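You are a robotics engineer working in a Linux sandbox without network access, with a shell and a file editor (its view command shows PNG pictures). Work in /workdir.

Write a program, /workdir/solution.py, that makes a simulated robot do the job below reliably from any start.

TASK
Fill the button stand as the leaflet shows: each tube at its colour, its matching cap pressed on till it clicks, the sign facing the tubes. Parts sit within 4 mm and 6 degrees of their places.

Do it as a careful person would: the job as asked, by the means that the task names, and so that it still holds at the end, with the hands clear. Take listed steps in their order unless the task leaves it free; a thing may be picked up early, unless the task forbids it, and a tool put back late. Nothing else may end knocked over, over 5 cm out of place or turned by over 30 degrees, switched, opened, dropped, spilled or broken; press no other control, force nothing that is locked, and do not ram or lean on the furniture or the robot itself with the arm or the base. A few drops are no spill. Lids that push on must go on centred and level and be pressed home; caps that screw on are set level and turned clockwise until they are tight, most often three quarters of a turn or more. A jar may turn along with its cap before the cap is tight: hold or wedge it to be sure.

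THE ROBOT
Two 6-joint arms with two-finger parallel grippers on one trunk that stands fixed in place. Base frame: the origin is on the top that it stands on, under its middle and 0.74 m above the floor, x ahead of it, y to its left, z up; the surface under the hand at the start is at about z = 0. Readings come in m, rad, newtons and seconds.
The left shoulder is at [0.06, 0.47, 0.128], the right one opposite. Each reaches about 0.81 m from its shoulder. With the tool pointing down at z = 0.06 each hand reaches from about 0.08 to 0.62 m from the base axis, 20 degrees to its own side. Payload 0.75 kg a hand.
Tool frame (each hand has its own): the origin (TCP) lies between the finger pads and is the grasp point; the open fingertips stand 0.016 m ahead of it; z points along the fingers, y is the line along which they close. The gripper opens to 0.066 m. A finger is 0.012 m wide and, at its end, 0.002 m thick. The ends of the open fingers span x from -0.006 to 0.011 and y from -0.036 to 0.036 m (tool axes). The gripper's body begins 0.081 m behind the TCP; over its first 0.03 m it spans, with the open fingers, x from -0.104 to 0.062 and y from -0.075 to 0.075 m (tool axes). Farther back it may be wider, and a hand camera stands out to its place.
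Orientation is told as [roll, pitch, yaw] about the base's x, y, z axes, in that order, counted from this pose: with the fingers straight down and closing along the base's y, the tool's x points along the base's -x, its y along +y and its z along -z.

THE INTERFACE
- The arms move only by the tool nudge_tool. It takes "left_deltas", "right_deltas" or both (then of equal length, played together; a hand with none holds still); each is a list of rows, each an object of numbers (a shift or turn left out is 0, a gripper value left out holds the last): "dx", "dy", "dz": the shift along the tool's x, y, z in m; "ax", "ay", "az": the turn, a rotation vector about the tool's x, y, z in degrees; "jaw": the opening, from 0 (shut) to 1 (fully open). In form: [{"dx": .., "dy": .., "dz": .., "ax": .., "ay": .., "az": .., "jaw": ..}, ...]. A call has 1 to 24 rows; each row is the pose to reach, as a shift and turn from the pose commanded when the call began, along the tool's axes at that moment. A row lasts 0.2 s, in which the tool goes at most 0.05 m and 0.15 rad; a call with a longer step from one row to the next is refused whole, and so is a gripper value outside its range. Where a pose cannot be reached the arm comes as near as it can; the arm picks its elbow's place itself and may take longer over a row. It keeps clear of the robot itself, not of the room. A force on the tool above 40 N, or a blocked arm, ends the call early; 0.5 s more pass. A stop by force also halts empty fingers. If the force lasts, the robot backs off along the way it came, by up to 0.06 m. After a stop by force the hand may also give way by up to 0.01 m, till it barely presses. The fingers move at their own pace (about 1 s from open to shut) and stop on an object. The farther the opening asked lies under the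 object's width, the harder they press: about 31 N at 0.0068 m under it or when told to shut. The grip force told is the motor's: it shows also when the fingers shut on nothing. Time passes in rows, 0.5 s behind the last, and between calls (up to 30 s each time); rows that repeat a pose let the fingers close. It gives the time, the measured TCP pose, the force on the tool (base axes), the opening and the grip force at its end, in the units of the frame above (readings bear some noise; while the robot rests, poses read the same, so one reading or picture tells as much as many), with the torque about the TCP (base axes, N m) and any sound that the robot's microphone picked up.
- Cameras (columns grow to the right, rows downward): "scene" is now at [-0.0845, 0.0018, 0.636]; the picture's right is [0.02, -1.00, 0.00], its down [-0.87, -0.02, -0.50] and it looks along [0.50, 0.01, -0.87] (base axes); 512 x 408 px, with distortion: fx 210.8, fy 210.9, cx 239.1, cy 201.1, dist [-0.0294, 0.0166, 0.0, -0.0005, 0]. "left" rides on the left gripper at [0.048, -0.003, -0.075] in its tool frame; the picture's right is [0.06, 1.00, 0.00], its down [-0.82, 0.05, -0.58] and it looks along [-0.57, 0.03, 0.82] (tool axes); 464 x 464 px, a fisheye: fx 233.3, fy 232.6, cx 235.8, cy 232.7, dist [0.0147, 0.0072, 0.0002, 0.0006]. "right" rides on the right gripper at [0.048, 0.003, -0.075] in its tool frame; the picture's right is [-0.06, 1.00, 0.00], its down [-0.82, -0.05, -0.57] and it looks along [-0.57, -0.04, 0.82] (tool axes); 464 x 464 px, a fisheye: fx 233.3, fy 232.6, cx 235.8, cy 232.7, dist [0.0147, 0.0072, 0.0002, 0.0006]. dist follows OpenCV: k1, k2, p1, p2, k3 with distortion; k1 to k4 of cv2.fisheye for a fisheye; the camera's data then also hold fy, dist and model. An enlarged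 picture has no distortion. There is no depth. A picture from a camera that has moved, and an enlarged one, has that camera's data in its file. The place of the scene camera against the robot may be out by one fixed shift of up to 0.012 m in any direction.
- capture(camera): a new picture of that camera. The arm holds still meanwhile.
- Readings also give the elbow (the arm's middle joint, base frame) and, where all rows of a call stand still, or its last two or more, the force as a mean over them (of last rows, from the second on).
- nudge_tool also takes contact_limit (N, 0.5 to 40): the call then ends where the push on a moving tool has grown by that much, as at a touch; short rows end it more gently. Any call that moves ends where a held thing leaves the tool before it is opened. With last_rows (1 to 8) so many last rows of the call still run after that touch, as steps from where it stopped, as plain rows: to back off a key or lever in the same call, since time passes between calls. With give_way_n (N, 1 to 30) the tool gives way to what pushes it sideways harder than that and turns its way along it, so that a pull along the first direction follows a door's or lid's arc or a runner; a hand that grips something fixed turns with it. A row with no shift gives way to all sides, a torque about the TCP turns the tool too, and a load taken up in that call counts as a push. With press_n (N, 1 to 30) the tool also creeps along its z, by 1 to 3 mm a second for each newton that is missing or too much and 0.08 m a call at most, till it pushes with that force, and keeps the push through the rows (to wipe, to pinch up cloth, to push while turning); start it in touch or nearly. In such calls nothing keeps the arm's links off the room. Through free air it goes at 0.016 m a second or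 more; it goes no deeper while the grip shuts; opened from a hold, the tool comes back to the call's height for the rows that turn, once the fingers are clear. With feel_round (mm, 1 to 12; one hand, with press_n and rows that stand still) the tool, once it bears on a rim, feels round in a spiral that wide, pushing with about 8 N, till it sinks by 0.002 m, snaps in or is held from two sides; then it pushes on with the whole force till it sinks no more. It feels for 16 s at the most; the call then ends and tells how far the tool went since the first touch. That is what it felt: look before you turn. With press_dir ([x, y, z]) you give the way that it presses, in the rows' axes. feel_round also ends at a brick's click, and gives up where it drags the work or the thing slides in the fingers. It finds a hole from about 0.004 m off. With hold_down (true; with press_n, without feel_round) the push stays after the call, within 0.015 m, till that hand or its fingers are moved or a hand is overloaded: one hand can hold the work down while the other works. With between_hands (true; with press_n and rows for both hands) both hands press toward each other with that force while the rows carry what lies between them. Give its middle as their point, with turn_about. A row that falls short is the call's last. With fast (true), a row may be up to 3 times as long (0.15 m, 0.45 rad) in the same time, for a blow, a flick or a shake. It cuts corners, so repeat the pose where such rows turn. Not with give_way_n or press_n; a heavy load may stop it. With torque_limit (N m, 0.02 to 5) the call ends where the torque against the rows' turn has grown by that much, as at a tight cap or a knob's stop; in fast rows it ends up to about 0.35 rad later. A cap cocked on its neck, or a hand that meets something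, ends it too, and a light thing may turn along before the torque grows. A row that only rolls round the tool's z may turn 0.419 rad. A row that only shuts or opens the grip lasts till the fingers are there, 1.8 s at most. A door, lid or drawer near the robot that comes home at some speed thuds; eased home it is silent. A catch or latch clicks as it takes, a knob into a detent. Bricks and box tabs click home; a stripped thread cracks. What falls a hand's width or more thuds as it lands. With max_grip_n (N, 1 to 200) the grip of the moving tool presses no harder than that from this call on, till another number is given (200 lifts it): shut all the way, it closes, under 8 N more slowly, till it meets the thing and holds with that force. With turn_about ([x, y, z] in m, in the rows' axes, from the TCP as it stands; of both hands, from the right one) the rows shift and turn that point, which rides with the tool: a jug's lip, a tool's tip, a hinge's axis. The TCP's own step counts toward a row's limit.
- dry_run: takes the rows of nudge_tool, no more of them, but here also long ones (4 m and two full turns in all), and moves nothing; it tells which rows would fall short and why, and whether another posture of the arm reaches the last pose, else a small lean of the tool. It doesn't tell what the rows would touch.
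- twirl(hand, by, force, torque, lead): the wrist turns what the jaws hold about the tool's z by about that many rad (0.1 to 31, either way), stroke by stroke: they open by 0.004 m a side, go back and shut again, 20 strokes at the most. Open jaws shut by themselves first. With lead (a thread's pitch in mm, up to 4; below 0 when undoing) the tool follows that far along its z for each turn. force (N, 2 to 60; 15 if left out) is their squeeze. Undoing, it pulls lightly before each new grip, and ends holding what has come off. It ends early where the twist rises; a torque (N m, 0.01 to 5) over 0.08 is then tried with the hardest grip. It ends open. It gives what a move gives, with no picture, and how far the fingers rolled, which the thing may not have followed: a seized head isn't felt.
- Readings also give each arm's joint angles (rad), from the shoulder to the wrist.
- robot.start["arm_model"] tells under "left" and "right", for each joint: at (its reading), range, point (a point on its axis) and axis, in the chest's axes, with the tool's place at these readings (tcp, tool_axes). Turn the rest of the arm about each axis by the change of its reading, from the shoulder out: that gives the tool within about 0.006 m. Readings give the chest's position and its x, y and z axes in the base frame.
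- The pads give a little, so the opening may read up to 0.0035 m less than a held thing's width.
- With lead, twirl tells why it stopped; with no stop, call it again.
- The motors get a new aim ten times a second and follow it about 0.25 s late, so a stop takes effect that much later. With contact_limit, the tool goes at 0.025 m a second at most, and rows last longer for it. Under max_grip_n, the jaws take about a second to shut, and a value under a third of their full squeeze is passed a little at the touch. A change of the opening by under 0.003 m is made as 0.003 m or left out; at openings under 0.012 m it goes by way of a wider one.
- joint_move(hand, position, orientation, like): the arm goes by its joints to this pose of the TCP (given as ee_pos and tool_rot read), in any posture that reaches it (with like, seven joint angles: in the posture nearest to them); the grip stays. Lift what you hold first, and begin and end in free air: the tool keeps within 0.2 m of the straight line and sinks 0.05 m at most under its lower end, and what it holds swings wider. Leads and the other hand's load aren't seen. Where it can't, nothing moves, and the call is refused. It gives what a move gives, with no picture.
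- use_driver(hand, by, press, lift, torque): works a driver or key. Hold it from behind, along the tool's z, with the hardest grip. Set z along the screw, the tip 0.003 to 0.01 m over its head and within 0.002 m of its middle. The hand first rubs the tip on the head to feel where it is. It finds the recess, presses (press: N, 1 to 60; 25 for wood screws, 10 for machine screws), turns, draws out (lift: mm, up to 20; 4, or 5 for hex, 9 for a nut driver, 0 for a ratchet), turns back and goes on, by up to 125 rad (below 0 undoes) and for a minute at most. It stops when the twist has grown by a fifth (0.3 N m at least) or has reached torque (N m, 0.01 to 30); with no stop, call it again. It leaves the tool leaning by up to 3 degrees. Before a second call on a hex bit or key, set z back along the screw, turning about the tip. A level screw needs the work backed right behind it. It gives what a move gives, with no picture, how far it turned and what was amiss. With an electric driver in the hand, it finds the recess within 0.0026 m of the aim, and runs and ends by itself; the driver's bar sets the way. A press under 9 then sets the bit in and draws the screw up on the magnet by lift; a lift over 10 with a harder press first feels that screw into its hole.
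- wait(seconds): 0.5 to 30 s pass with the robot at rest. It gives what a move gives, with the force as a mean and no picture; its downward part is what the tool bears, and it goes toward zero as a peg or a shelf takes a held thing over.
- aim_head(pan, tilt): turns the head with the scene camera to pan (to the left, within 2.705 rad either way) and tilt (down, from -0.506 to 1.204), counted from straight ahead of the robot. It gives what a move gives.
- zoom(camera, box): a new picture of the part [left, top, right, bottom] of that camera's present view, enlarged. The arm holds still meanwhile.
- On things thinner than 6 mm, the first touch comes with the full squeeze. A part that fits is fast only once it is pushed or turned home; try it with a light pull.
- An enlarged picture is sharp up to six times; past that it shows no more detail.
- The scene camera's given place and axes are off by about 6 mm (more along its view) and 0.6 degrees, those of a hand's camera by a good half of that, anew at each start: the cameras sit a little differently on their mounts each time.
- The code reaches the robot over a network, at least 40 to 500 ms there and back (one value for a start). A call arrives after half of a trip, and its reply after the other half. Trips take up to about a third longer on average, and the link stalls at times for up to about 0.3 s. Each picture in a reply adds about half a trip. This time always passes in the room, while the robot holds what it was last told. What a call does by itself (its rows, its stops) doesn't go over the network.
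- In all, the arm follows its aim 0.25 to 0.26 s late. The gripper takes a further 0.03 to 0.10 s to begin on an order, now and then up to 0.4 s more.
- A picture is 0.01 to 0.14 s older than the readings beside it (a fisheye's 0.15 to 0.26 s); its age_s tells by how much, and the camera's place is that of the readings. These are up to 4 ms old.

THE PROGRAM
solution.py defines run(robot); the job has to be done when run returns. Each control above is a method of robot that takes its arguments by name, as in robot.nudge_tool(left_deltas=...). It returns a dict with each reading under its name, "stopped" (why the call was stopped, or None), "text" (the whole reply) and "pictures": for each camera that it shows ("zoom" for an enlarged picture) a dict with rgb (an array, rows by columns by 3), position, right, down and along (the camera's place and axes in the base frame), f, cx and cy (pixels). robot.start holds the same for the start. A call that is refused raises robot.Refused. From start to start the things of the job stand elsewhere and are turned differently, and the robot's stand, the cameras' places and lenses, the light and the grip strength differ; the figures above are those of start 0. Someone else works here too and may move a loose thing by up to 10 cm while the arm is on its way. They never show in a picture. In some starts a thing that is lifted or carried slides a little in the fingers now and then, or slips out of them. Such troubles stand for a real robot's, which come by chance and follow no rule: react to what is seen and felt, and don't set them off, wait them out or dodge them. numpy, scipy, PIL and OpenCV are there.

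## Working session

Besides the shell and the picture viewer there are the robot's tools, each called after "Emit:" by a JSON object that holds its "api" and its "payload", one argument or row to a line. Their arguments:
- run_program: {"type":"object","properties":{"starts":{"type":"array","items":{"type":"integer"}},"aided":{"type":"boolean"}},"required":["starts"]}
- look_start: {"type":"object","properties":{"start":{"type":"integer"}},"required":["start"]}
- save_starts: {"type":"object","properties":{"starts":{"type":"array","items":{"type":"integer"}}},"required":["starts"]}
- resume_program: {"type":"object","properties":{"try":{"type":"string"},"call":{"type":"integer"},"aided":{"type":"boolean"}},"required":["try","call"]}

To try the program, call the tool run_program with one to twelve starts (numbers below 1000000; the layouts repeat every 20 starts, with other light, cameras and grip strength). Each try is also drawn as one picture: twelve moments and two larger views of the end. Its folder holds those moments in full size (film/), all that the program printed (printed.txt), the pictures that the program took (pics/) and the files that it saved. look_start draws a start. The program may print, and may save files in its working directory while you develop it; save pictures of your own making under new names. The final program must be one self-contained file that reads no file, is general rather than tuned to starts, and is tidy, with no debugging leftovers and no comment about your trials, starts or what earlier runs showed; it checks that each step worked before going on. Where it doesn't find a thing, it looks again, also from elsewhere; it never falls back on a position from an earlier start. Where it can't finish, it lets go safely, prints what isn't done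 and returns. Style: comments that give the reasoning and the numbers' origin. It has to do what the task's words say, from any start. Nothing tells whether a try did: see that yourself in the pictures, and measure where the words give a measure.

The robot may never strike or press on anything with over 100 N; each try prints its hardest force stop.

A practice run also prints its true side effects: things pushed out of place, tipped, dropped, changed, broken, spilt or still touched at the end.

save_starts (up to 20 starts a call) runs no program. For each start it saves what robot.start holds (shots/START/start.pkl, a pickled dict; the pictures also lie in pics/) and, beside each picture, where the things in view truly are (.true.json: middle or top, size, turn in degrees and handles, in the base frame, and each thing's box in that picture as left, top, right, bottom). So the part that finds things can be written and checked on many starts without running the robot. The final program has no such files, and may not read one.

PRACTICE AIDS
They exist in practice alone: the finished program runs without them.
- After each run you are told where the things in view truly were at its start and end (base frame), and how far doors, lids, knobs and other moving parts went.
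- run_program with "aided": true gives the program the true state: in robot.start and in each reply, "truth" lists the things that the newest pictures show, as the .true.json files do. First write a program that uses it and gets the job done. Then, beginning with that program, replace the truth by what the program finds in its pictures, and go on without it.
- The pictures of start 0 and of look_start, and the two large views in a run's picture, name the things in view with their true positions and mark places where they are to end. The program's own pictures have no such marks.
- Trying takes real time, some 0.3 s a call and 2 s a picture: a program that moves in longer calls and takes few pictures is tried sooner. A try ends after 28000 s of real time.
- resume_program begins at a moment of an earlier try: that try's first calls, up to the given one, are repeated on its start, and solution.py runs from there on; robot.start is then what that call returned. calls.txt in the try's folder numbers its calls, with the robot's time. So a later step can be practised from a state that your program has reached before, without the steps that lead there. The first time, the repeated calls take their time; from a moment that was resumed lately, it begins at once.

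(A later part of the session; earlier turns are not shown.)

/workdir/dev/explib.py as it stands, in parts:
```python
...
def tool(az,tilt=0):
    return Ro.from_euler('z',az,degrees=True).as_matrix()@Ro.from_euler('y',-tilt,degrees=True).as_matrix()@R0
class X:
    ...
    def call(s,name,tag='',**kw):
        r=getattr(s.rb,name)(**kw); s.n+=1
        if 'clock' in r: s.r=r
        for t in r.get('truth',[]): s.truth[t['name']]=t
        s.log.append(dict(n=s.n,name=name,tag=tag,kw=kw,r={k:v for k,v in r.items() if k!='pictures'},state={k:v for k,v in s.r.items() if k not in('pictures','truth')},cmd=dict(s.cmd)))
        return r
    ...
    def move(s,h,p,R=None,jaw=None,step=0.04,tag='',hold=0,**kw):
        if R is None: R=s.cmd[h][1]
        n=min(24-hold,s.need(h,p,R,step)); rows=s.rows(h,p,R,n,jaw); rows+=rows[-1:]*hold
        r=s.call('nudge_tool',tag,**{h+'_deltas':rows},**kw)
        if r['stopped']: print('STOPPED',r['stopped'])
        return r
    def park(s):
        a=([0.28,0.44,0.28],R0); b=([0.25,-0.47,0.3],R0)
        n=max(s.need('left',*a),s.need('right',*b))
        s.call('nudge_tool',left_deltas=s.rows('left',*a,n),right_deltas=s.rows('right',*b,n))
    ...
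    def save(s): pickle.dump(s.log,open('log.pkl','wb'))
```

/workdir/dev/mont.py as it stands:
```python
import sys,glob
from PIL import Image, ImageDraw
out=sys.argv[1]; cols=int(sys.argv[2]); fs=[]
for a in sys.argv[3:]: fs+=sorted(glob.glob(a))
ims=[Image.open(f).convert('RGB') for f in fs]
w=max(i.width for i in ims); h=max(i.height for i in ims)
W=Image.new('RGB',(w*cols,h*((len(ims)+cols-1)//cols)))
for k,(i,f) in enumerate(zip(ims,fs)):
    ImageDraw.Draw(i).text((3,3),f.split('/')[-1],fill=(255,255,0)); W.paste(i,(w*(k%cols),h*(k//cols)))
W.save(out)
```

View /workdir/view/a.png

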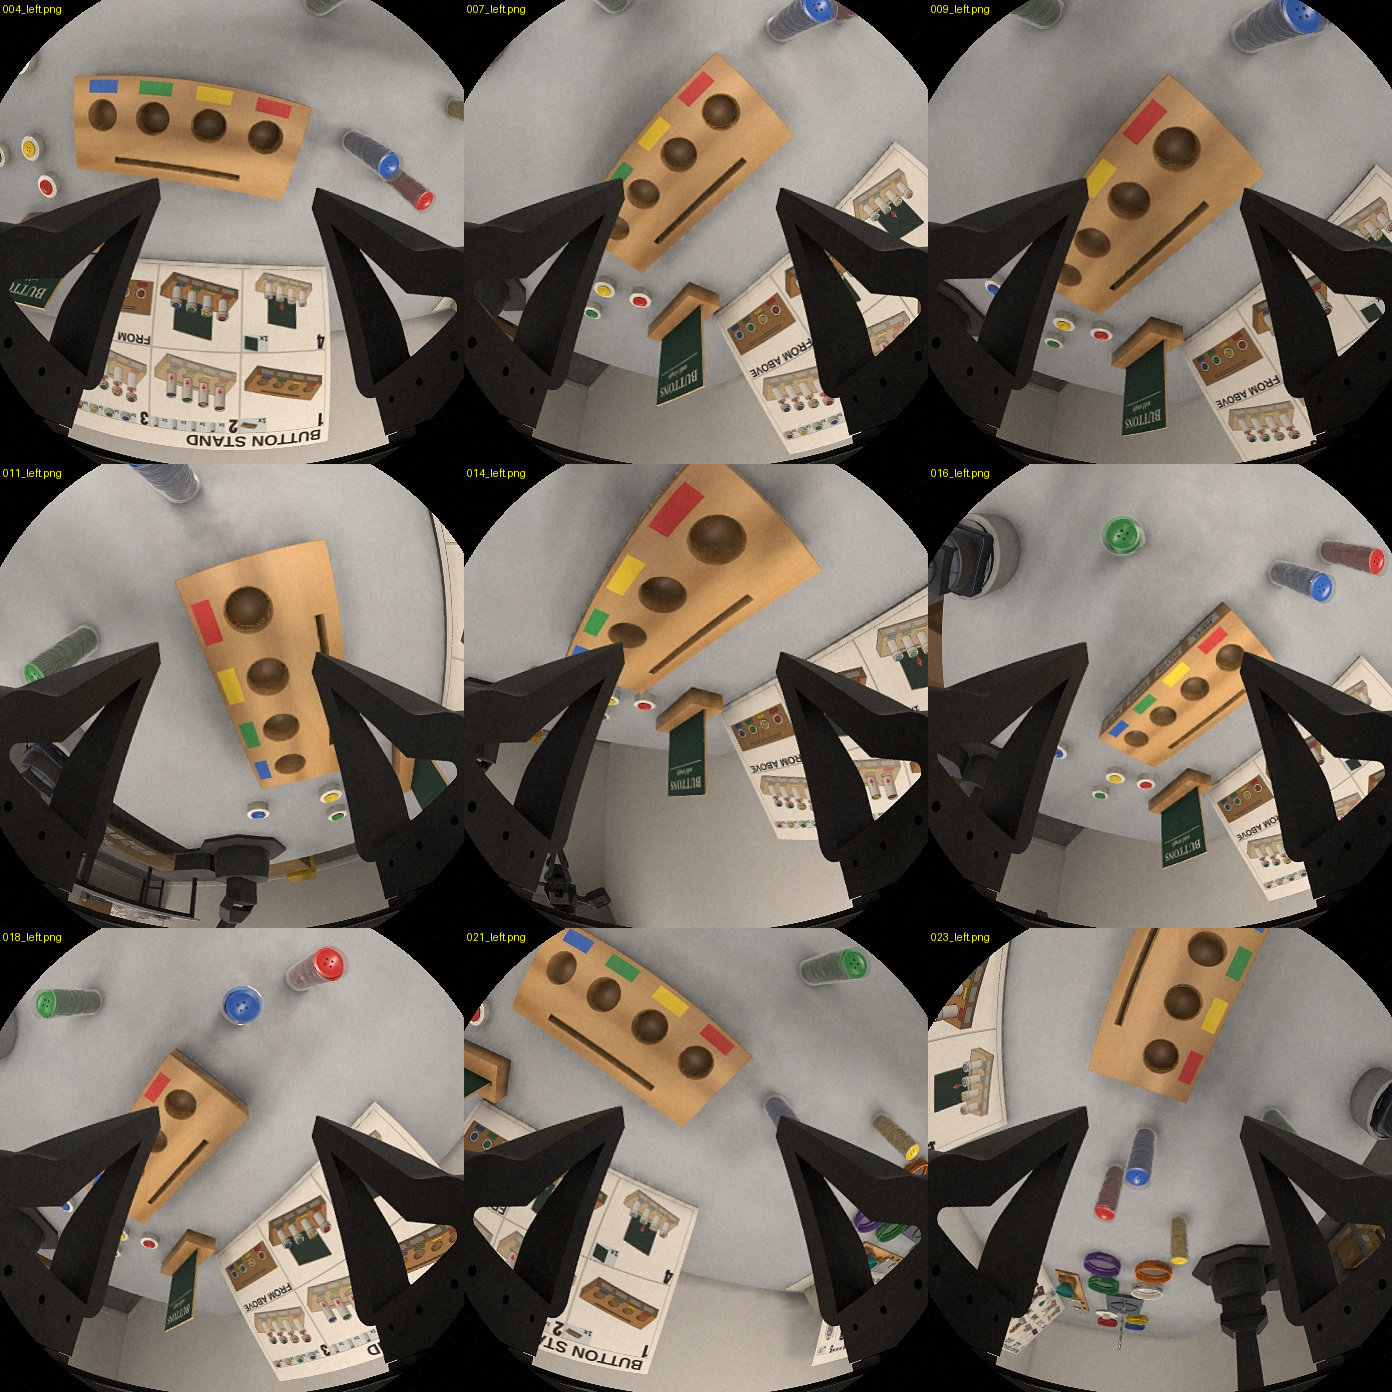

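View /workdir/view/b.png

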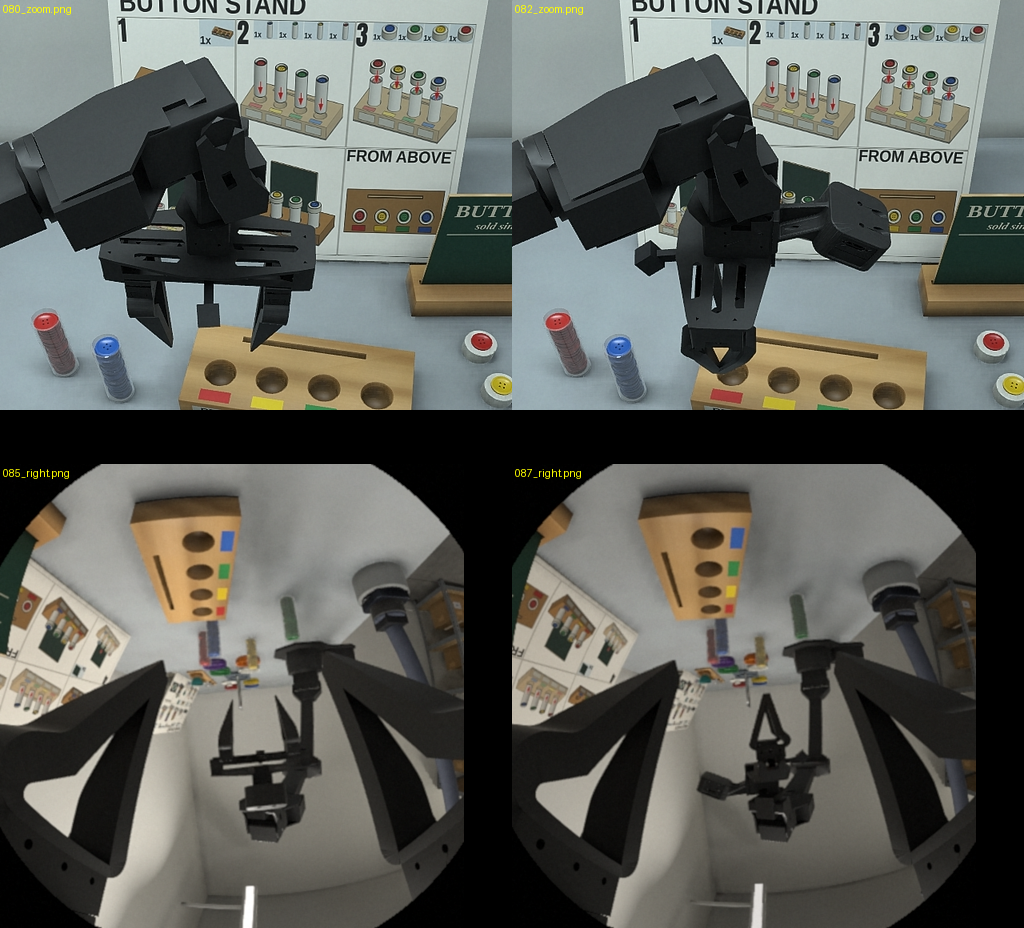

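```bash
cd /workdir; cat > dev/geo.py <<'EOF'
import numpy as np, cv2, json
from scipy.spatial.transform import Rotation as Ro
class Cam:
    def __init__(s,p):
        s.rgb=p.get('rgb'); s.pos=np.array(p['position'],float)
        M=np.array([p['right'],p['down'],p['along']],float).T
        s.R=Ro.from_matrix(M).as_matrix()
        s.f=np.array([p['f'],p.get('fy',p['f'])]); s.c=np.array([p['cx'],p['cy']])
        s.model=p.get('model'); s.k=np.array(p.get('dist',np.zeros(5)),float)
    def pix(s,q):
        q=np.asarray(q,float)
        if s.model=='fisheye':
            r=np.maximum(np.hypot(q[...,0],q[...,1]),1e-9); t=np.arctan2(r,q[...,2]); t2=t*t; k=s.k
            d=t*(1+t2*(k[0]+t2*(k[1]+t2*(k[2]+t2*k[3]))))
            xy=q[...,:2]*(d/r)[...,None]
        else:
            x=q[...,0]/q[...,2]; y=q[...,1]/q[...,2]; r2=x*x+y*y; k=s.k
            g=1+r2*(k[0]+r2*(k[1]+r2*k[4]))
            xy=np.stack([x*g+2*k[2]*x*y+k[3]*(r2+2*x*x),y*g+k[2]*(r2+2*y*y)+2*k[3]*x*y],-1)
        return xy*s.f+s.c
    def project(s,P): return s.pix((np.asarray(P)-s.pos)@s.R)
def load(f):
    p=json.load(open(f[:-4]+'.json')); p['rgb']=cv2.imread(f)[...,::-1].copy(); return p
EOF
cat > dev/e2.py <<'EOF'
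def box(cam,P,m):
    uv=cam.project(P); a=uv.min(0)-m; b=uv.max(0)+m
    return [int(max(0,a[0])),int(max(0,a[1])),int(min(511,b[0])),int(min(407,b[1]))]
def reach(h,p,az,tilt):
    S=np.array([0.06,0.47 if h=='left' else -0.47,0.128])
    return np.linalg.norm(np.array(p)-0.2*tool(az,tilt)[:,2]-S)
def run(robot):
    x=X(robot); x.park()
    x.call('aim_head',pan=0,tilt=1.0)
    cam=Cam(x.call('capture',camera='scene',tag='full')['pictures']['scene'])
    T=x.truth
    for P in ([[0.6,0.5,0.1],[0.6,-0.03,0.1],[0.03,0.45,0],[0.03,-0.03,0]],[[0.6,-0.45,0.17],[0.6,0.03,0.1],[0.03,-0.42,0],[0.03,0.03,0]]):
        x.call('zoom',camera='scene',box=box(cam,P,0),tag='half')
    for n in ('button stand','buttons sign'):
        c=np.array(T[n]['centre']); R=Ro.from_euler('z',T[n]['yaw'],degrees=True).as_matrix(); s=np.array(T[n]['size'])/2
        P=[c+R@(s*[a,b,d]) for a in(-1,1) for b in(-1,1) for d in(-1,1)]
        x.call('zoom',camera='scene',box=box(cam,P,10),tag=n)
    c=np.array(T['button stand']['centre'])
    for h,kind in (('left','tube'),('right','cap')):
        S=np.array([0.06,0.47 if h=='left' else -0.47])
        todo=[(np.array(T[k+' button '+kind]['centre'][:2]),0.2,d,t) for k,d,t in (('yellow',0,0),('green',30,0),('blue',-30,15))]
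        todo+=[(c[:2],0.2,0,0),(c[:2],0.2,40,20)]
        for p,z,d,tilt in todo:
            az=np.degrees(np.arctan2(*(p-S)[::-1])); p=np.r_[p,z]
            if h=='right' and np.linalg.norm(p[:2]-T['buttons sign']['centre'][:2])<0.15: p[2]=0.22
            while reach(h,p,az+d,tilt)>0.58: p[:2]+=0.01*(S-p[:2])/np.linalg.norm(S-p[:2])
            while np.linalg.norm(p[:2])<0.2: p[0]+=0.01
            x.move(h,p,tool(az+d,tilt),hold=1)
            x.call('capture',camera=h,tag='cal')
        x.park()
    x.save()
EOF
cat dev/explib.py dev/geo.py dev/e2.py > solution.py
```

```text
(no output)
```

Emit:
{"api": "run_program", "payload": {
  "starts": [0,1,2,3,4,5,6,7,8,9],
  "aided": true
}}

```text
start 0: the program ran to its end; ended at 32 s after 29 calls; force stops 0; side effects: none; picture: runs/005_start0/film.png
truly, at the start (base frame, m): button stand middle [0.374, -0.044, 0.02], turned 59.0 degrees; red button tube middle [0.272, 0.271, 0.045], turned 178.0 degrees; yellow button tube middle [0.259, 0.212, 0.045], turned 80.0 degrees; green button tube middle [0.174, 0.058, 0.045], turned 1.0 degrees; blue button tube middle [0.431, 0.181, 0.045], turned -19.0 degrees; buttons sign middle [0.453, -0.293, 0.085], turned -95.0 degrees; red button cap middle [0.355, -0.302, 0.01], turned -96.0 degrees; yellow button cap middle [0.221, -0.192, 0.01], turned -1.0 degrees; green button cap middle [0.253, -0.277, 0.01], turned -143.0 degrees; blue button cap middle [0.113, -0.202, 0.01], turned 154.0 degrees; leaflet middle [0.632, 0.091, 0.133], turned -88.0 degrees; sign holder middle [0.453, -0.293, 0.015], turned -95.0 degrees
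truly, at the end (base frame, m): button stand middle [0.374, -0.044, 0.02], turned 59.0 degrees; red button tube middle [0.272, 0.271, 0.045], turned 178.0 degrees; yellow button tube middle [0.259, 0.212, 0.045], turned 80.0 degrees; green button tube middle [0.174, 0.058, 0.045], turned 1.0 degrees; blue button tube middle [0.431, 0.181, 0.045], turned -19.0 degrees; buttons sign middle [0.453, -0.293, 0.085], turned -95.0 degrees; red button cap middle [0.355, -0.302, 0.01], turned -96.0 degrees; yellow button cap middle [0.221, -0.192, 0.01], turned -1.0 degrees; green button cap middle [0.253, -0.277, 0.01], turned -143.0 degrees; blue button cap middle [0.113, -0.202, 0.01], turned 154.0 degrees; orange sieve middle [0.26, 0.508, 0.012], turned -65.0 degrees; purple sieve middle [0.385, 0.508, 0.012], turned 35.0 degrees; catch pan middle [0.26, 0.638, 0.012], turned -90.0 degrees; green sieve middle [0.385, 0.638, 0.012], turned -15.0 degrees; sign holder middle [0.453, -0.293, 0.015], turned -95.0 degrees; bead funnel middle [0.495, 0.66, 0.035], turned -90.0 degrees

start 1: the program ran to its end; ended at 36 s after 29 calls; force stops 0; side effects: none; picture: runs/005_start1/film.png
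truly, at the start (base frame, m): button stand middle [0.278, 0.047, 0.02], turned 171.0 degrees; red button tube middle [0.405, 0.305, 0.045], turned -159.0 degrees; yellow button tube middle [0.324, 0.302, 0.045], turned -139.0 degrees; green button tube middle [0.19, 0.182, 0.045], turned -180.0 degrees; blue button tube middle [0.361, 0.232, 0.045], turned -19.0 degrees; buttons sign middle [0.346, -0.249, 0.085], turned -93.0 degrees; red button cap middle [0.28, -0.124, 0.01], turned -35.0 degrees; yellow button cap middle [0.096, -0.189, 0.01], turned -132.0 degrees; green button cap middle [0.232, -0.207, 0.01], turned 127.0 degrees; blue button cap middle [0.234, -0.318, 0.01], turned 19.0 degrees; leaflet middle [0.563, 0.043, 0.133], turned -94.0 degrees; sign holder middle [0.346, -0.249, 0.015], turned -93.0 degrees
truly, at the end (base frame, m): button stand middle [0.278, 0.047, 0.02], turned 171.0 degrees; red button tube middle [0.405, 0.305, 0.045], turned -159.0 degrees; yellow button tube middle [0.324, 0.302, 0.045], turned -139.0 degrees; green button tube middle [0.19, 0.182, 0.045], turned -180.0 degrees; blue button tube middle [0.361, 0.232, 0.045], turned -19.0 degrees; buttons sign middle [0.346, -0.249, 0.085], turned -93.0 degrees; red button cap middle [0.28, -0.124, 0.01], turned -35.0 degrees; yellow button cap middle [0.096, -0.189, 0.01], turned -132.0 degrees; green button cap middle [0.232, -0.207, 0.01], turned 127.0 degrees; blue button cap middle [0.234, -0.318, 0.01], turned 19.0 degrees; purple sieve middle [0.335, 0.608, 0.012], turned 35.0 degrees; orange sieve middle [0.21, 0.608, 0.012], turned -65.0 degrees; sign holder middle [0.346, -0.249, 0.015], turned -93.0 degrees; green sieve middle [0.335, 0.738, 0.012], turned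 -15.0 degrees; catch pan middle [0.21, 0.738, 0.012], turned -90.0 degrees; bead funnel middle [0.445, 0.76, 0.035], turned -90.0 degrees

start 2: the program ran to its end; ended at 36 s after 29 calls; force stops 0; side effects: none; picture: runs/005_start2/film.png
truly, at the start (base frame, m): button stand middle [0.254, 0.022, 0.02], turned -21.0 degrees; red button tube middle [0.411, 0.356, 0.045], turned 113.0 degrees; yellow button tube middle [0.406, 0.283, 0.045], turned 52.0 degrees; green button tube middle [0.209, 0.207, 0.045], turned -143.0 degrees; blue button tube middle [0.272, 0.222, 0.045], turned -81.0 degrees; buttons sign middle [0.39, -0.273, 0.085], turned -90.0 degrees; red button cap middle [0.275, -0.153, 0.01], turned 97.0 degrees; yellow button cap middle [0.134, -0.119, 0.01], turned 170.0 degrees; green button cap middle [0.216, -0.189, 0.01], turned -91.0 degrees; blue button cap middle [0.201, -0.257, 0.01], turned 63.0 degrees; leaflet middle [0.566, 0.004, 0.133], turned -85.0 degrees; sign holder middle [0.39, -0.273, 0.015], turned -90.0 degrees; purple sieve middle [0.335, 0.558, 0.012], turned 35.0 degrees; orange sieve middle [0.21, 0.558, 0.012], turned -65.0 degrees
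truly, at the end (base frame, m): button stand middle [0.254, 0.022, 0.02], turned -21.0 degrees; red button tube middle [0.411, 0.356, 0.045], turned 113.0 degrees; yellow button tube middle [0.406, 0.283, 0.045], turned 52.0 degrees; green button tube middle [0.209, 0.207, 0.045], turned -143.0 degrees; blue button tube middle [0.272, 0.222, 0.045], turned -81.0 degrees; buttons sign middle [0.39, -0.273, 0.085], turned -90.0 degrees; red button cap middle [0.275, -0.153, 0.01], turned 97.0 degrees; yellow button cap middle [0.134, -0.119, 0.01], turned 170.0 degrees; green button cap middle [0.216, -0.189, 0.01], turned -91.0 degrees; blue button cap middle [0.201, -0.257, 0.01], turned 63.0 degrees; purple sieve middle [0.335, 0.558, 0.012], turned 35.0 degrees; orange sieve middle [0.21, 0.558, 0.012], turned -65.0 degrees; green sieve middle [0.335, 0.688, 0.012], turned -15.0 degrees; catch pan middle [0.21, 0.688, 0.012], turned -90.0 degrees; sign holder middle [0.39, -0.273, 0.015], turned -90.0 degrees; bead funnel middle [0.445, 0.71, 0.035], turned -90.0 degrees

start 3: the program ran to its end; ended at 35 s after 29 calls; force stops 0; side effects: none; picture: runs/005_start3/film.png
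truly, at the start (base frame, m): button stand middle [0.397, 0.043, 0.02], turned 2.0 degrees; red button tube middle [0.438, 0.226, 0.045], turned -106.0 degrees; yellow button tube middle [0.384, 0.37, 0.045], turned 138.0 degrees; green button tube middle [0.282, 0.178, 0.045], turned 44.0 degrees; blue button tube middle [0.285, 0.262, 0.045], turned 141.0 degrees; buttons sign middle [0.479, -0.209, 0.085], turned -81.0 degrees; red button cap middle [0.301, -0.121, 0.01], turned 64.0 degrees; yellow button cap middle [0.222, -0.014, 0.01], turned 156.0 degrees; green button cap middle [0.27, -0.285, 0.01], turned -113.0 degrees; blue button cap middle [0.105, -0.133, 0.01], turned 168.0 degrees; sign holder middle [0.479, -0.209, 0.015], turned -81.0 degrees; leaflet middle [0.643, 0.114, 0.133], turned -92.0 degrees
truly, at the end (base frame, m): button stand middle [0.397, 0.043, 0.02], turned 2.0 degrees; red button tube middle [0.438, 0.226, 0.045], turned -106.0 degrees; yellow button tube middle [0.384, 0.37, 0.045], turned 138.0 degrees; green button tube middle [0.282, 0.178, 0.045], turned 44.0 degrees; blue button tube middle [0.285, 0.262, 0.045], turned 141.0 degrees; buttons sign middle [0.479, -0.209, 0.085], turned -81.0 degrees; red button cap middle [0.301, -0.121, 0.01], turned 64.0 degrees; yellow button cap middle [0.222, -0.014, 0.01], turned 156.0 degrees; green button cap middle [0.27, -0.285, 0.01], turned -113.0 degrees; blue button cap middle [0.105, -0.133, 0.01], turned 168.0 degrees; orange sieve middle [0.26, 0.558, 0.012], turned -65.0 degrees; purple sieve middle [0.385, 0.558, 0.012], turned 35.0 degrees; catch pan middle [0.26, 0.688, 0.012], turned -90.0 degrees; green sieve middle [0.385, 0.688, 0.012], turned -15.0 degrees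; bead funnel middle [0.495, 0.71, 0.035], turned -90.0 degrees; sign holder middle [0.479, -0.209, 0.015], turned -81.0 degrees

start 4: the program ran to its end; ended at 33 s after 29 calls; force stops 0; side effects: none; picture: runs/005_start4/film.png
truly, at the start (base frame, m): button stand middle [0.4, -0.065, 0.02], turned 15.0 degrees; red button tube middle [0.286, 0.284, 0.045], turned 56.0 degrees; yellow button tube middle [0.358, 0.252, 0.045], turned -144.0 degrees; green button tube middle [0.173, 0.13, 0.045], turned -43.0 degrees; blue button tube middle [0.306, 0.17, 0.045], turned 95.0 degrees; buttons sign middle [0.452, -0.361, 0.085], turned -65.0 degrees; red button cap middle [0.349, -0.214, 0.01], turned 104.0 degrees; yellow button cap middle [0.143, -0.113, 0.01], turned 96.0 degrees; green button cap middle [0.317, -0.287, 0.01], turned 28.0 degrees; blue button cap middle [0.25, -0.279, 0.01], turned 119.0 degrees; sign holder middle [0.452, -0.361, 0.015], turned -65.0 degrees; leaflet middle [0.658, 0.043, 0.133], turned -91.0 degrees; purple sieve middle [0.385, 0.458, 0.012], turned 35.0 degrees; orange sieve middle [0.26, 0.458, 0.012], turned -65.0 degrees
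truly, at the end (base frame, m): button stand middle [0.4, -0.065, 0.02], turned 15.0 degrees; red button tube middle [0.286, 0.284, 0.045], turned 56.0 degrees; yellow button tube middle [0.358, 0.252, 0.045], turned -144.0 degrees; green button tube middle [0.173, 0.13, 0.045], turned -43.0 degrees; blue button tube middle [0.306, 0.17, 0.045], turned 95.0 degrees; buttons sign middle [0.452, -0.361, 0.085], turned -65.0 degrees; red button cap middle [0.349, -0.214, 0.01], turned 104.0 degrees; yellow button cap middle [0.143, -0.113, 0.01], turned 96.0 degrees; green button cap middle [0.317, -0.287, 0.01], turned 28.0 degrees; blue button cap middle [0.25, -0.279, 0.01], turned 119.0 degrees; orange sieve middle [0.26, 0.458, 0.012], turned -65.0 degrees; purple sieve middle [0.385, 0.458, 0.012], turned 35.0 degrees; catch pan middle [0.26, 0.588, 0.012], turned -90.0 degrees; green sieve middle [0.385, 0.588, 0.012], turned -15.0 degrees; sign holder middle [0.452, -0.361, 0.015], turned -65.0 degrees; bead funnel middle [0.495, 0.61, 0.035], turned -90.0 degrees

start 5: the program ran to its end; ended at 35 s after 29 calls; force stops 0; side effects: none; picture: runs/005_start5/film.png
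truly, at the start (base frame, m): button stand middle [0.373, 0.026, 0.02], turned 13.0 degrees; red button tube middle [0.312, 0.306, 0.045], turned -133.0 degrees; yellow button tube middle [0.384, 0.295, 0.045], turned 89.0 degrees; green button tube middle [0.299, 0.217, 0.045], turned -4.0 degrees; blue button tube middle [0.442, 0.17, 0.045], turned -175.0 degrees; buttons sign middle [0.48, -0.265, 0.085], turned -89.0 degrees; red button cap middle [0.305, -0.103, 0.01], turned -55.0 degrees; yellow button cap middle [0.121, -0.078, 0.01], turned 152.0 degrees; green button cap middle [0.212, -0.282, 0.01], turned -91.0 degrees; blue button cap middle [0.305, -0.181, 0.01], turned 21.0 degrees; sign holder middle [0.48, -0.265, 0.015], turned -89.0 degrees; leaflet middle [0.638, 0.072, 0.133], turned -94.0 degrees
truly, at the end (base frame, m): button stand middle [0.373, 0.026, 0.02], turned 13.0 degrees; red button tube middle [0.312, 0.306, 0.045], turned -133.0 degrees; yellow button tube middle [0.384, 0.295, 0.045], turned 89.0 degrees; green button tube middle [0.299, 0.217, 0.045], turned -4.0 degrees; blue button tube middle [0.442, 0.17, 0.045], turned -175.0 degrees; buttons sign middle [0.48, -0.265, 0.085], turned -89.0 degrees; red button cap middle [0.305, -0.103, 0.01], turned -55.0 degrees; yellow button cap middle [0.121, -0.078, 0.01], turned 152.0 degrees; green button cap middle [0.212, -0.282, 0.01], turned -91.0 degrees; blue button cap middle [0.305, -0.181, 0.01], turned 21.0 degrees; orange sieve middle [0.26, 0.558, 0.012], turned -65.0 degrees; purple sieve middle [0.385, 0.558, 0.012], turned 35.0 degrees; catch pan middle [0.26, 0.688, 0.012], turned -90.0 degrees; green sieve middle [0.385, 0.688, 0.012], turned -15.0 degrees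; bead funnel middle [0.495, 0.71, 0.035], turned -90.0 degrees; sign holder middle [0.48, -0.265, 0.015], turned -89.0 degrees

start 6: the program ran to its end; ended at 31 s after 29 calls; force stops 0; side effects: none; picture: runs/005_start6/film.png
truly, at the start (base frame, m): button stand middle [0.389, -0.051, 0.02], turned -56.0 degrees; red button tube middle [0.433, 0.173, 0.045], turned 100.0 degrees; yellow button tube middle [0.337, 0.295, 0.045], turned 126.0 degrees; green button tube middle [0.367, 0.199, 0.045], turned -40.0 degrees; blue button tube middle [0.288, 0.115, 0.045], turned -85.0 degrees; buttons sign middle [0.445, -0.327, 0.085], turned -90.0 degrees; red button cap middle [0.353, -0.242, 0.01], turned 91.0 degrees; yellow button cap middle [0.193, -0.201, 0.01], turned -93.0 degrees; green button cap middle [0.318, -0.32, 0.01], turned 106.0 degrees; blue button cap middle [0.203, -0.295, 0.01], turned -27.0 degrees; sign holder middle [0.445, -0.327, 0.015], turned -90.0 degrees; leaflet middle [0.634, -0.099, 0.133], turned -93.0 degrees; purple sieve middle [0.385, 0.458, 0.012], turned 35.0 degrees; orange sieve middle [0.26, 0.458, 0.012], turned -65.0 degrees
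truly, at the end (base frame, m): button stand middle [0.389, -0.051, 0.02], turned -56.0 degrees; red button tube middle [0.433, 0.173, 0.045], turned 100.0 degrees; yellow button tube middle [0.337, 0.295, 0.045], turned 126.0 degrees; green button tube middle [0.367, 0.199, 0.045], turned -40.0 degrees; blue button tube middle [0.288, 0.115, 0.045], turned -85.0 degrees; buttons sign middle [0.445, -0.327, 0.085], turned -90.0 degrees; red button cap middle [0.353, -0.242, 0.01], turned 91.0 degrees; yellow button cap middle [0.193, -0.201, 0.01], turned -93.0 degrees; green button cap middle [0.318, -0.32, 0.01], turned 106.0 degrees; blue button cap middle [0.203, -0.295, 0.01], turned -27.0 degrees; orange sieve middle [0.26, 0.458, 0.012], turned -65.0 degrees; purple sieve middle [0.385, 0.458, 0.012], turned 35.0 degrees; catch pan middle [0.26, 0.588, 0.012], turned -90.0 degrees; green sieve middle [0.385, 0.588, 0.012], turned -15.0 degrees; sign holder middle [0.445, -0.327, 0.015], turned -90.0 degrees; bead funnel middle [0.495, 0.61, 0.035], turned -90.0 degrees

start 7: the program ran to its end; ended at 36 s after 29 calls; force stops 0; side effects: none; picture: runs/005_start7/film.png
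truly, at the start (base frame, m): button stand middle [0.318, -0.006, 0.02], turned 10.0 degrees; red button tube middle [0.282, 0.3, 0.045], turned -11.0 degrees; yellow button tube middle [0.416, 0.229, 0.045], turned 76.0 degrees; green button tube middle [0.073, 0.081, 0.045], turned -174.0 degrees; blue button tube middle [0.259, 0.138, 0.045], turned -102.0 degrees; buttons sign middle [0.425, -0.269, 0.085], turned -108.0 degrees; red button cap middle [0.304, -0.125, 0.01], turned 4.0 degrees; yellow button cap middle [0.07, -0.141, 0.01], turned 158.0 degrees; green button cap middle [0.208, -0.325, 0.01], turned -57.0 degrees; blue button cap middle [0.157, -0.184, 0.01], turned -99.0 degrees; sign holder middle [0.425, -0.269, 0.015], turned -108.0 degrees; leaflet middle [0.598, 0.153, 0.133], turned -88.0 degrees
truly, at the end (base frame, m): button stand middle [0.318, -0.006, 0.02], turned 10.0 degrees; red button tube middle [0.282, 0.3, 0.045], turned -11.0 degrees; yellow button tube middle [0.416, 0.229, 0.045], turned 76.0 degrees; green button tube middle [0.073, 0.081, 0.045], turned -174.0 degrees; blue button tube middle [0.259, 0.138, 0.045], turned -102.0 degrees; buttons sign middle [0.425, -0.269, 0.085], turned -108.0 degrees; red button cap middle [0.304, -0.125, 0.01], turned 4.0 degrees; yellow button cap middle [0.07, -0.141, 0.01], turned 158.0 degrees; green button cap middle [0.208, -0.325, 0.01], turned -57.0 degrees; blue button cap middle [0.157, -0.184, 0.01], turned -99.0 degrees; purple sieve middle [0.335, 0.558, 0.012], turned 35.0 degrees; orange sieve middle [0.21, 0.558, 0.012], turned -65.0 degrees; green sieve middle [0.335, 0.688, 0.012], turned -15.0 degrees; catch pan middle [0.21, 0.688, 0.012], turned -90.0 degrees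; sign holder middle [0.425, -0.269, 0.015], turned -108.0 degrees; bead funnel middle [0.445, 0.71, 0.035], turned -90.0 degrees

start 8: the program ran to its end; ended at 40 s after 29 calls; force stops 0; side effects: none; picture: runs/005_start8/film.png
truly, at the start (base frame, m): button stand middle [0.274, -0.001, 0.02], turned -15.0 degrees; red button tube middle [0.331, 0.146, 0.045], turned 171.0 degrees; yellow button tube middle [0.368, 0.301, 0.045], turned 10.0 degrees; green button tube middle [0.234, 0.181, 0.045], turned -18.0 degrees; blue button tube middle [0.379, 0.211, 0.045], turned -37.0 degrees; buttons sign middle [0.516, -0.256, 0.085], turned -60.0 degrees; red button cap middle [0.316, -0.172, 0.01], turned -39.0 degrees; yellow button cap middle [0.168, -0.162, 0.01], turned 120.0 degrees; green button cap middle [0.355, -0.284, 0.01], turned 38.0 degrees; blue button cap middle [0.196, -0.336, 0.01], turned 12.0 degrees; leaflet middle [0.563, 0.15, 0.133], turned -88.0 degrees; sign holder middle [0.516, -0.256, 0.015], turned -60.0 degrees
truly, at the end (base frame, m): button stand middle [0.274, -0.001, 0.02], turned -15.0 degrees; red button tube middle [0.331, 0.146, 0.045], turned 171.0 degrees; yellow button tube middle [0.368, 0.301, 0.045], turned 10.0 degrees; green button tube middle [0.234, 0.181, 0.045], turned -18.0 degrees; blue button tube middle [0.379, 0.211, 0.045], turned -37.0 degrees; buttons sign middle [0.516, -0.256, 0.085], turned -60.0 degrees; red button cap middle [0.316, -0.172, 0.01], turned -39.0 degrees; yellow button cap middle [0.168, -0.162, 0.01], turned 120.0 degrees; green button cap middle [0.355, -0.284, 0.01], turned 38.0 degrees; blue button cap middle [0.196, -0.336, 0.01],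 turned 12.0 degrees; orange sieve middle [0.26, 0.558, 0.012], turned -65.0 degrees; purple sieve middle [0.385, 0.558, 0.012], turned 35.0 degrees; catch pan middle [0.26, 0.688, 0.012], turned -90.0 degrees; green sieve middle [0.385, 0.688, 0.012], turned -15.0 degrees; bead funnel middle [0.495, 0.71, 0.035], turned -90.0 degrees; sign holder middle [0.516, -0.256, 0.015], turned -60.0 degrees

start 9: the program ran to its end; ended at 36 s after 29 calls; force stops 0; side effects: none; picture: runs/005_start9/film.png
truly, at the start (base frame, m): button stand middle [0.33, 0.014, 0.02], turned 43.0 degrees; red button tube middle [0.201, 0.323, 0.045], turned 79.0 degrees; yellow button tube middle [0.341, 0.378, 0.045], turned -104.0 degrees; green button tube middle [0.142, 0.238, 0.045], turned -133.0 degrees; blue button tube middle [0.379, 0.305, 0.045], turned 13.0 degrees; buttons sign middle [0.432, -0.289, 0.085], turned -90.0 degrees; red button cap middle [0.319, -0.185, 0.01], turned -112.0 degrees; yellow button cap middle [0.123, -0.15, 0.01], turned 43.0 degrees; green button cap middle [0.351, -0.287, 0.01], turned 9.0 degrees; blue button cap middle [0.247, -0.306, 0.01], turned -76.0 degrees; sign holder middle [0.432, -0.289, 0.015], turned -90.0 degrees; leaflet middle [0.627, 0.043, 0.133], turned -85.0 degrees; purple sieve middle [0.385, 0.558, 0.012], turned 35.0 degrees; orange sieve middle [0.26, 0.558, 0.012], turned -65.0 degrees
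truly, at the end (base frame, m): button stand middle [0.33, 0.014, 0.02], turned 43.0 degrees; red button tube middle [0.201, 0.323, 0.045], turned 79.0 degrees; yellow button tube middle [0.341, 0.378, 0.045], turned -104.0 degrees; green button tube middle [0.142, 0.238, 0.045], turned -133.0 degrees; blue button tube middle [0.379, 0.305, 0.045], turned 13.0 degrees; buttons sign middle [0.432, -0.289, 0.085], turned -90.0 degrees; red button cap middle [0.319, -0.185, 0.01], turned -112.0 degrees; yellow button cap middle [0.123, -0.15, 0.01], turned 43.0 degrees; green button cap middle [0.351, -0.287, 0.01], turned 9.0 degrees; blue button cap middle [0.247, -0.306, 0.01], turned -76.0 degrees; orange sieve middle [0.26, 0.558, 0.012], turned -65.0 degrees; purple sieve middle [0.385, 0.558, 0.012], turned 35.0 degrees; catch pan middle [0.26, 0.688, 0.012], turned -90.0 degrees; green sieve middle [0.385, 0.688, 0.012], turned -15.0 degrees; sign holder middle [0.432, -0.289, 0.015], turned -90.0 degrees; bead funnel middle [0.495, 0.71, 0.035], turned -90.0 degrees
```

```bash
cd /workdir; ls runs/005_start2/pics | grep png | tr '\n' ' '; cat > dev/m1.py <<'EOF'
import sys; sys.path.insert(0,'dev')
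from geo import *
import pickle
from scipy.optimize import least_squares
from scipy.ndimage import map_coordinates
outs=[]
for s in (2,1,8):
    log=pickle.load(open(f'runs/005_start{s}/log.pkl','rb'))
    T={t['name']:t for t in log[2]['r']['truth']}
    cam=Cam(load(f'runs/005_start{s}/pics/006_zoom.png'))
    t=T['button stand']; R=Ro.from_euler('z',t['yaw'],degrees=True).as_matrix()
    xs=np.arange(-140,140,0.25); ys=np.arange(70,-70,-0.25)
    X,Y=np.meshgrid(xs,ys); P=np.stack([X/1000,Y/1000,0*X+0.02],-1)@R.T+t['centre']
    uv=cam.project(P).astype(np.float32)
    im=cv2.remap(cam.rgb,uv[...,0],uv[...,1],cv2.INTER_CUBIC)
    outs.append(im)
cv2.imwrite('view/a.png',np.vstack(outs[:2])[...,::-1])
EOF
python3 dev/m1.py
```

```text
000_left.png 000_right.png 000_scene.png 003_scene.png 004_zoom.png 005_zoom.png 006_zoom.png 007_zoom.png 009_left.png 012_left.png 014_left.png 016_left.png 019_left.png 023_right.png 025_right.png 028_right.png 030_right.png 032_right.png 
```

View /workdir/view/a.png

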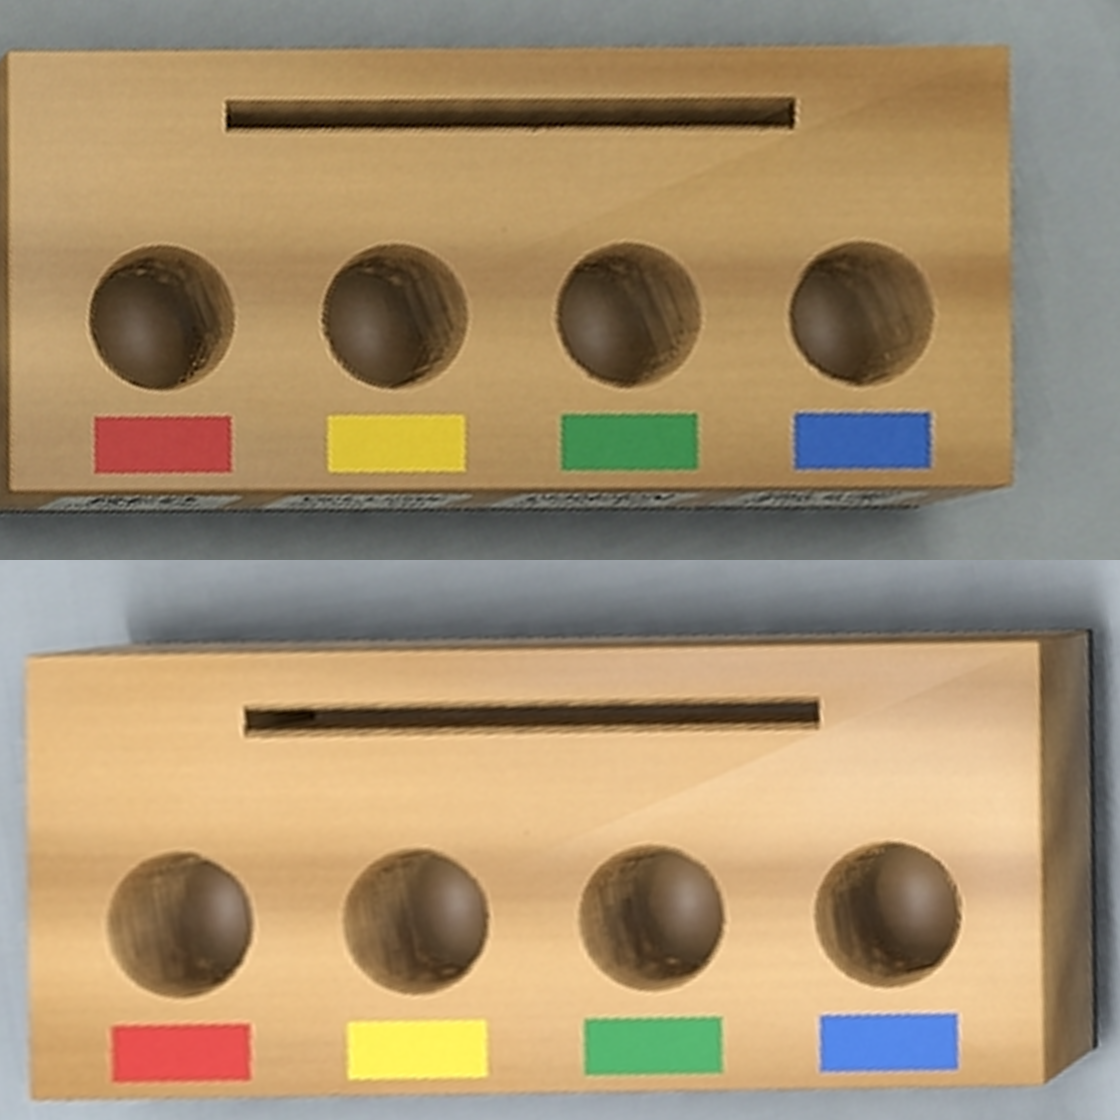

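```bash
cd /workdir; python3 - <<'EOF'
import glob,subprocess
fs=[]
for s in (0,3,5,7):
    r=sorted(glob.glob(f'runs/005_start{s}/pics/*_right.png')); l=sorted(glob.glob(f'runs/005_start{s}/pics/*_left.png'))
    fs+=[l[1],r[1],r[4]]
subprocess.run(['python3','dev/mont.py','view/a.png','4']+fs)
EOF
```

```text
(no output)
```

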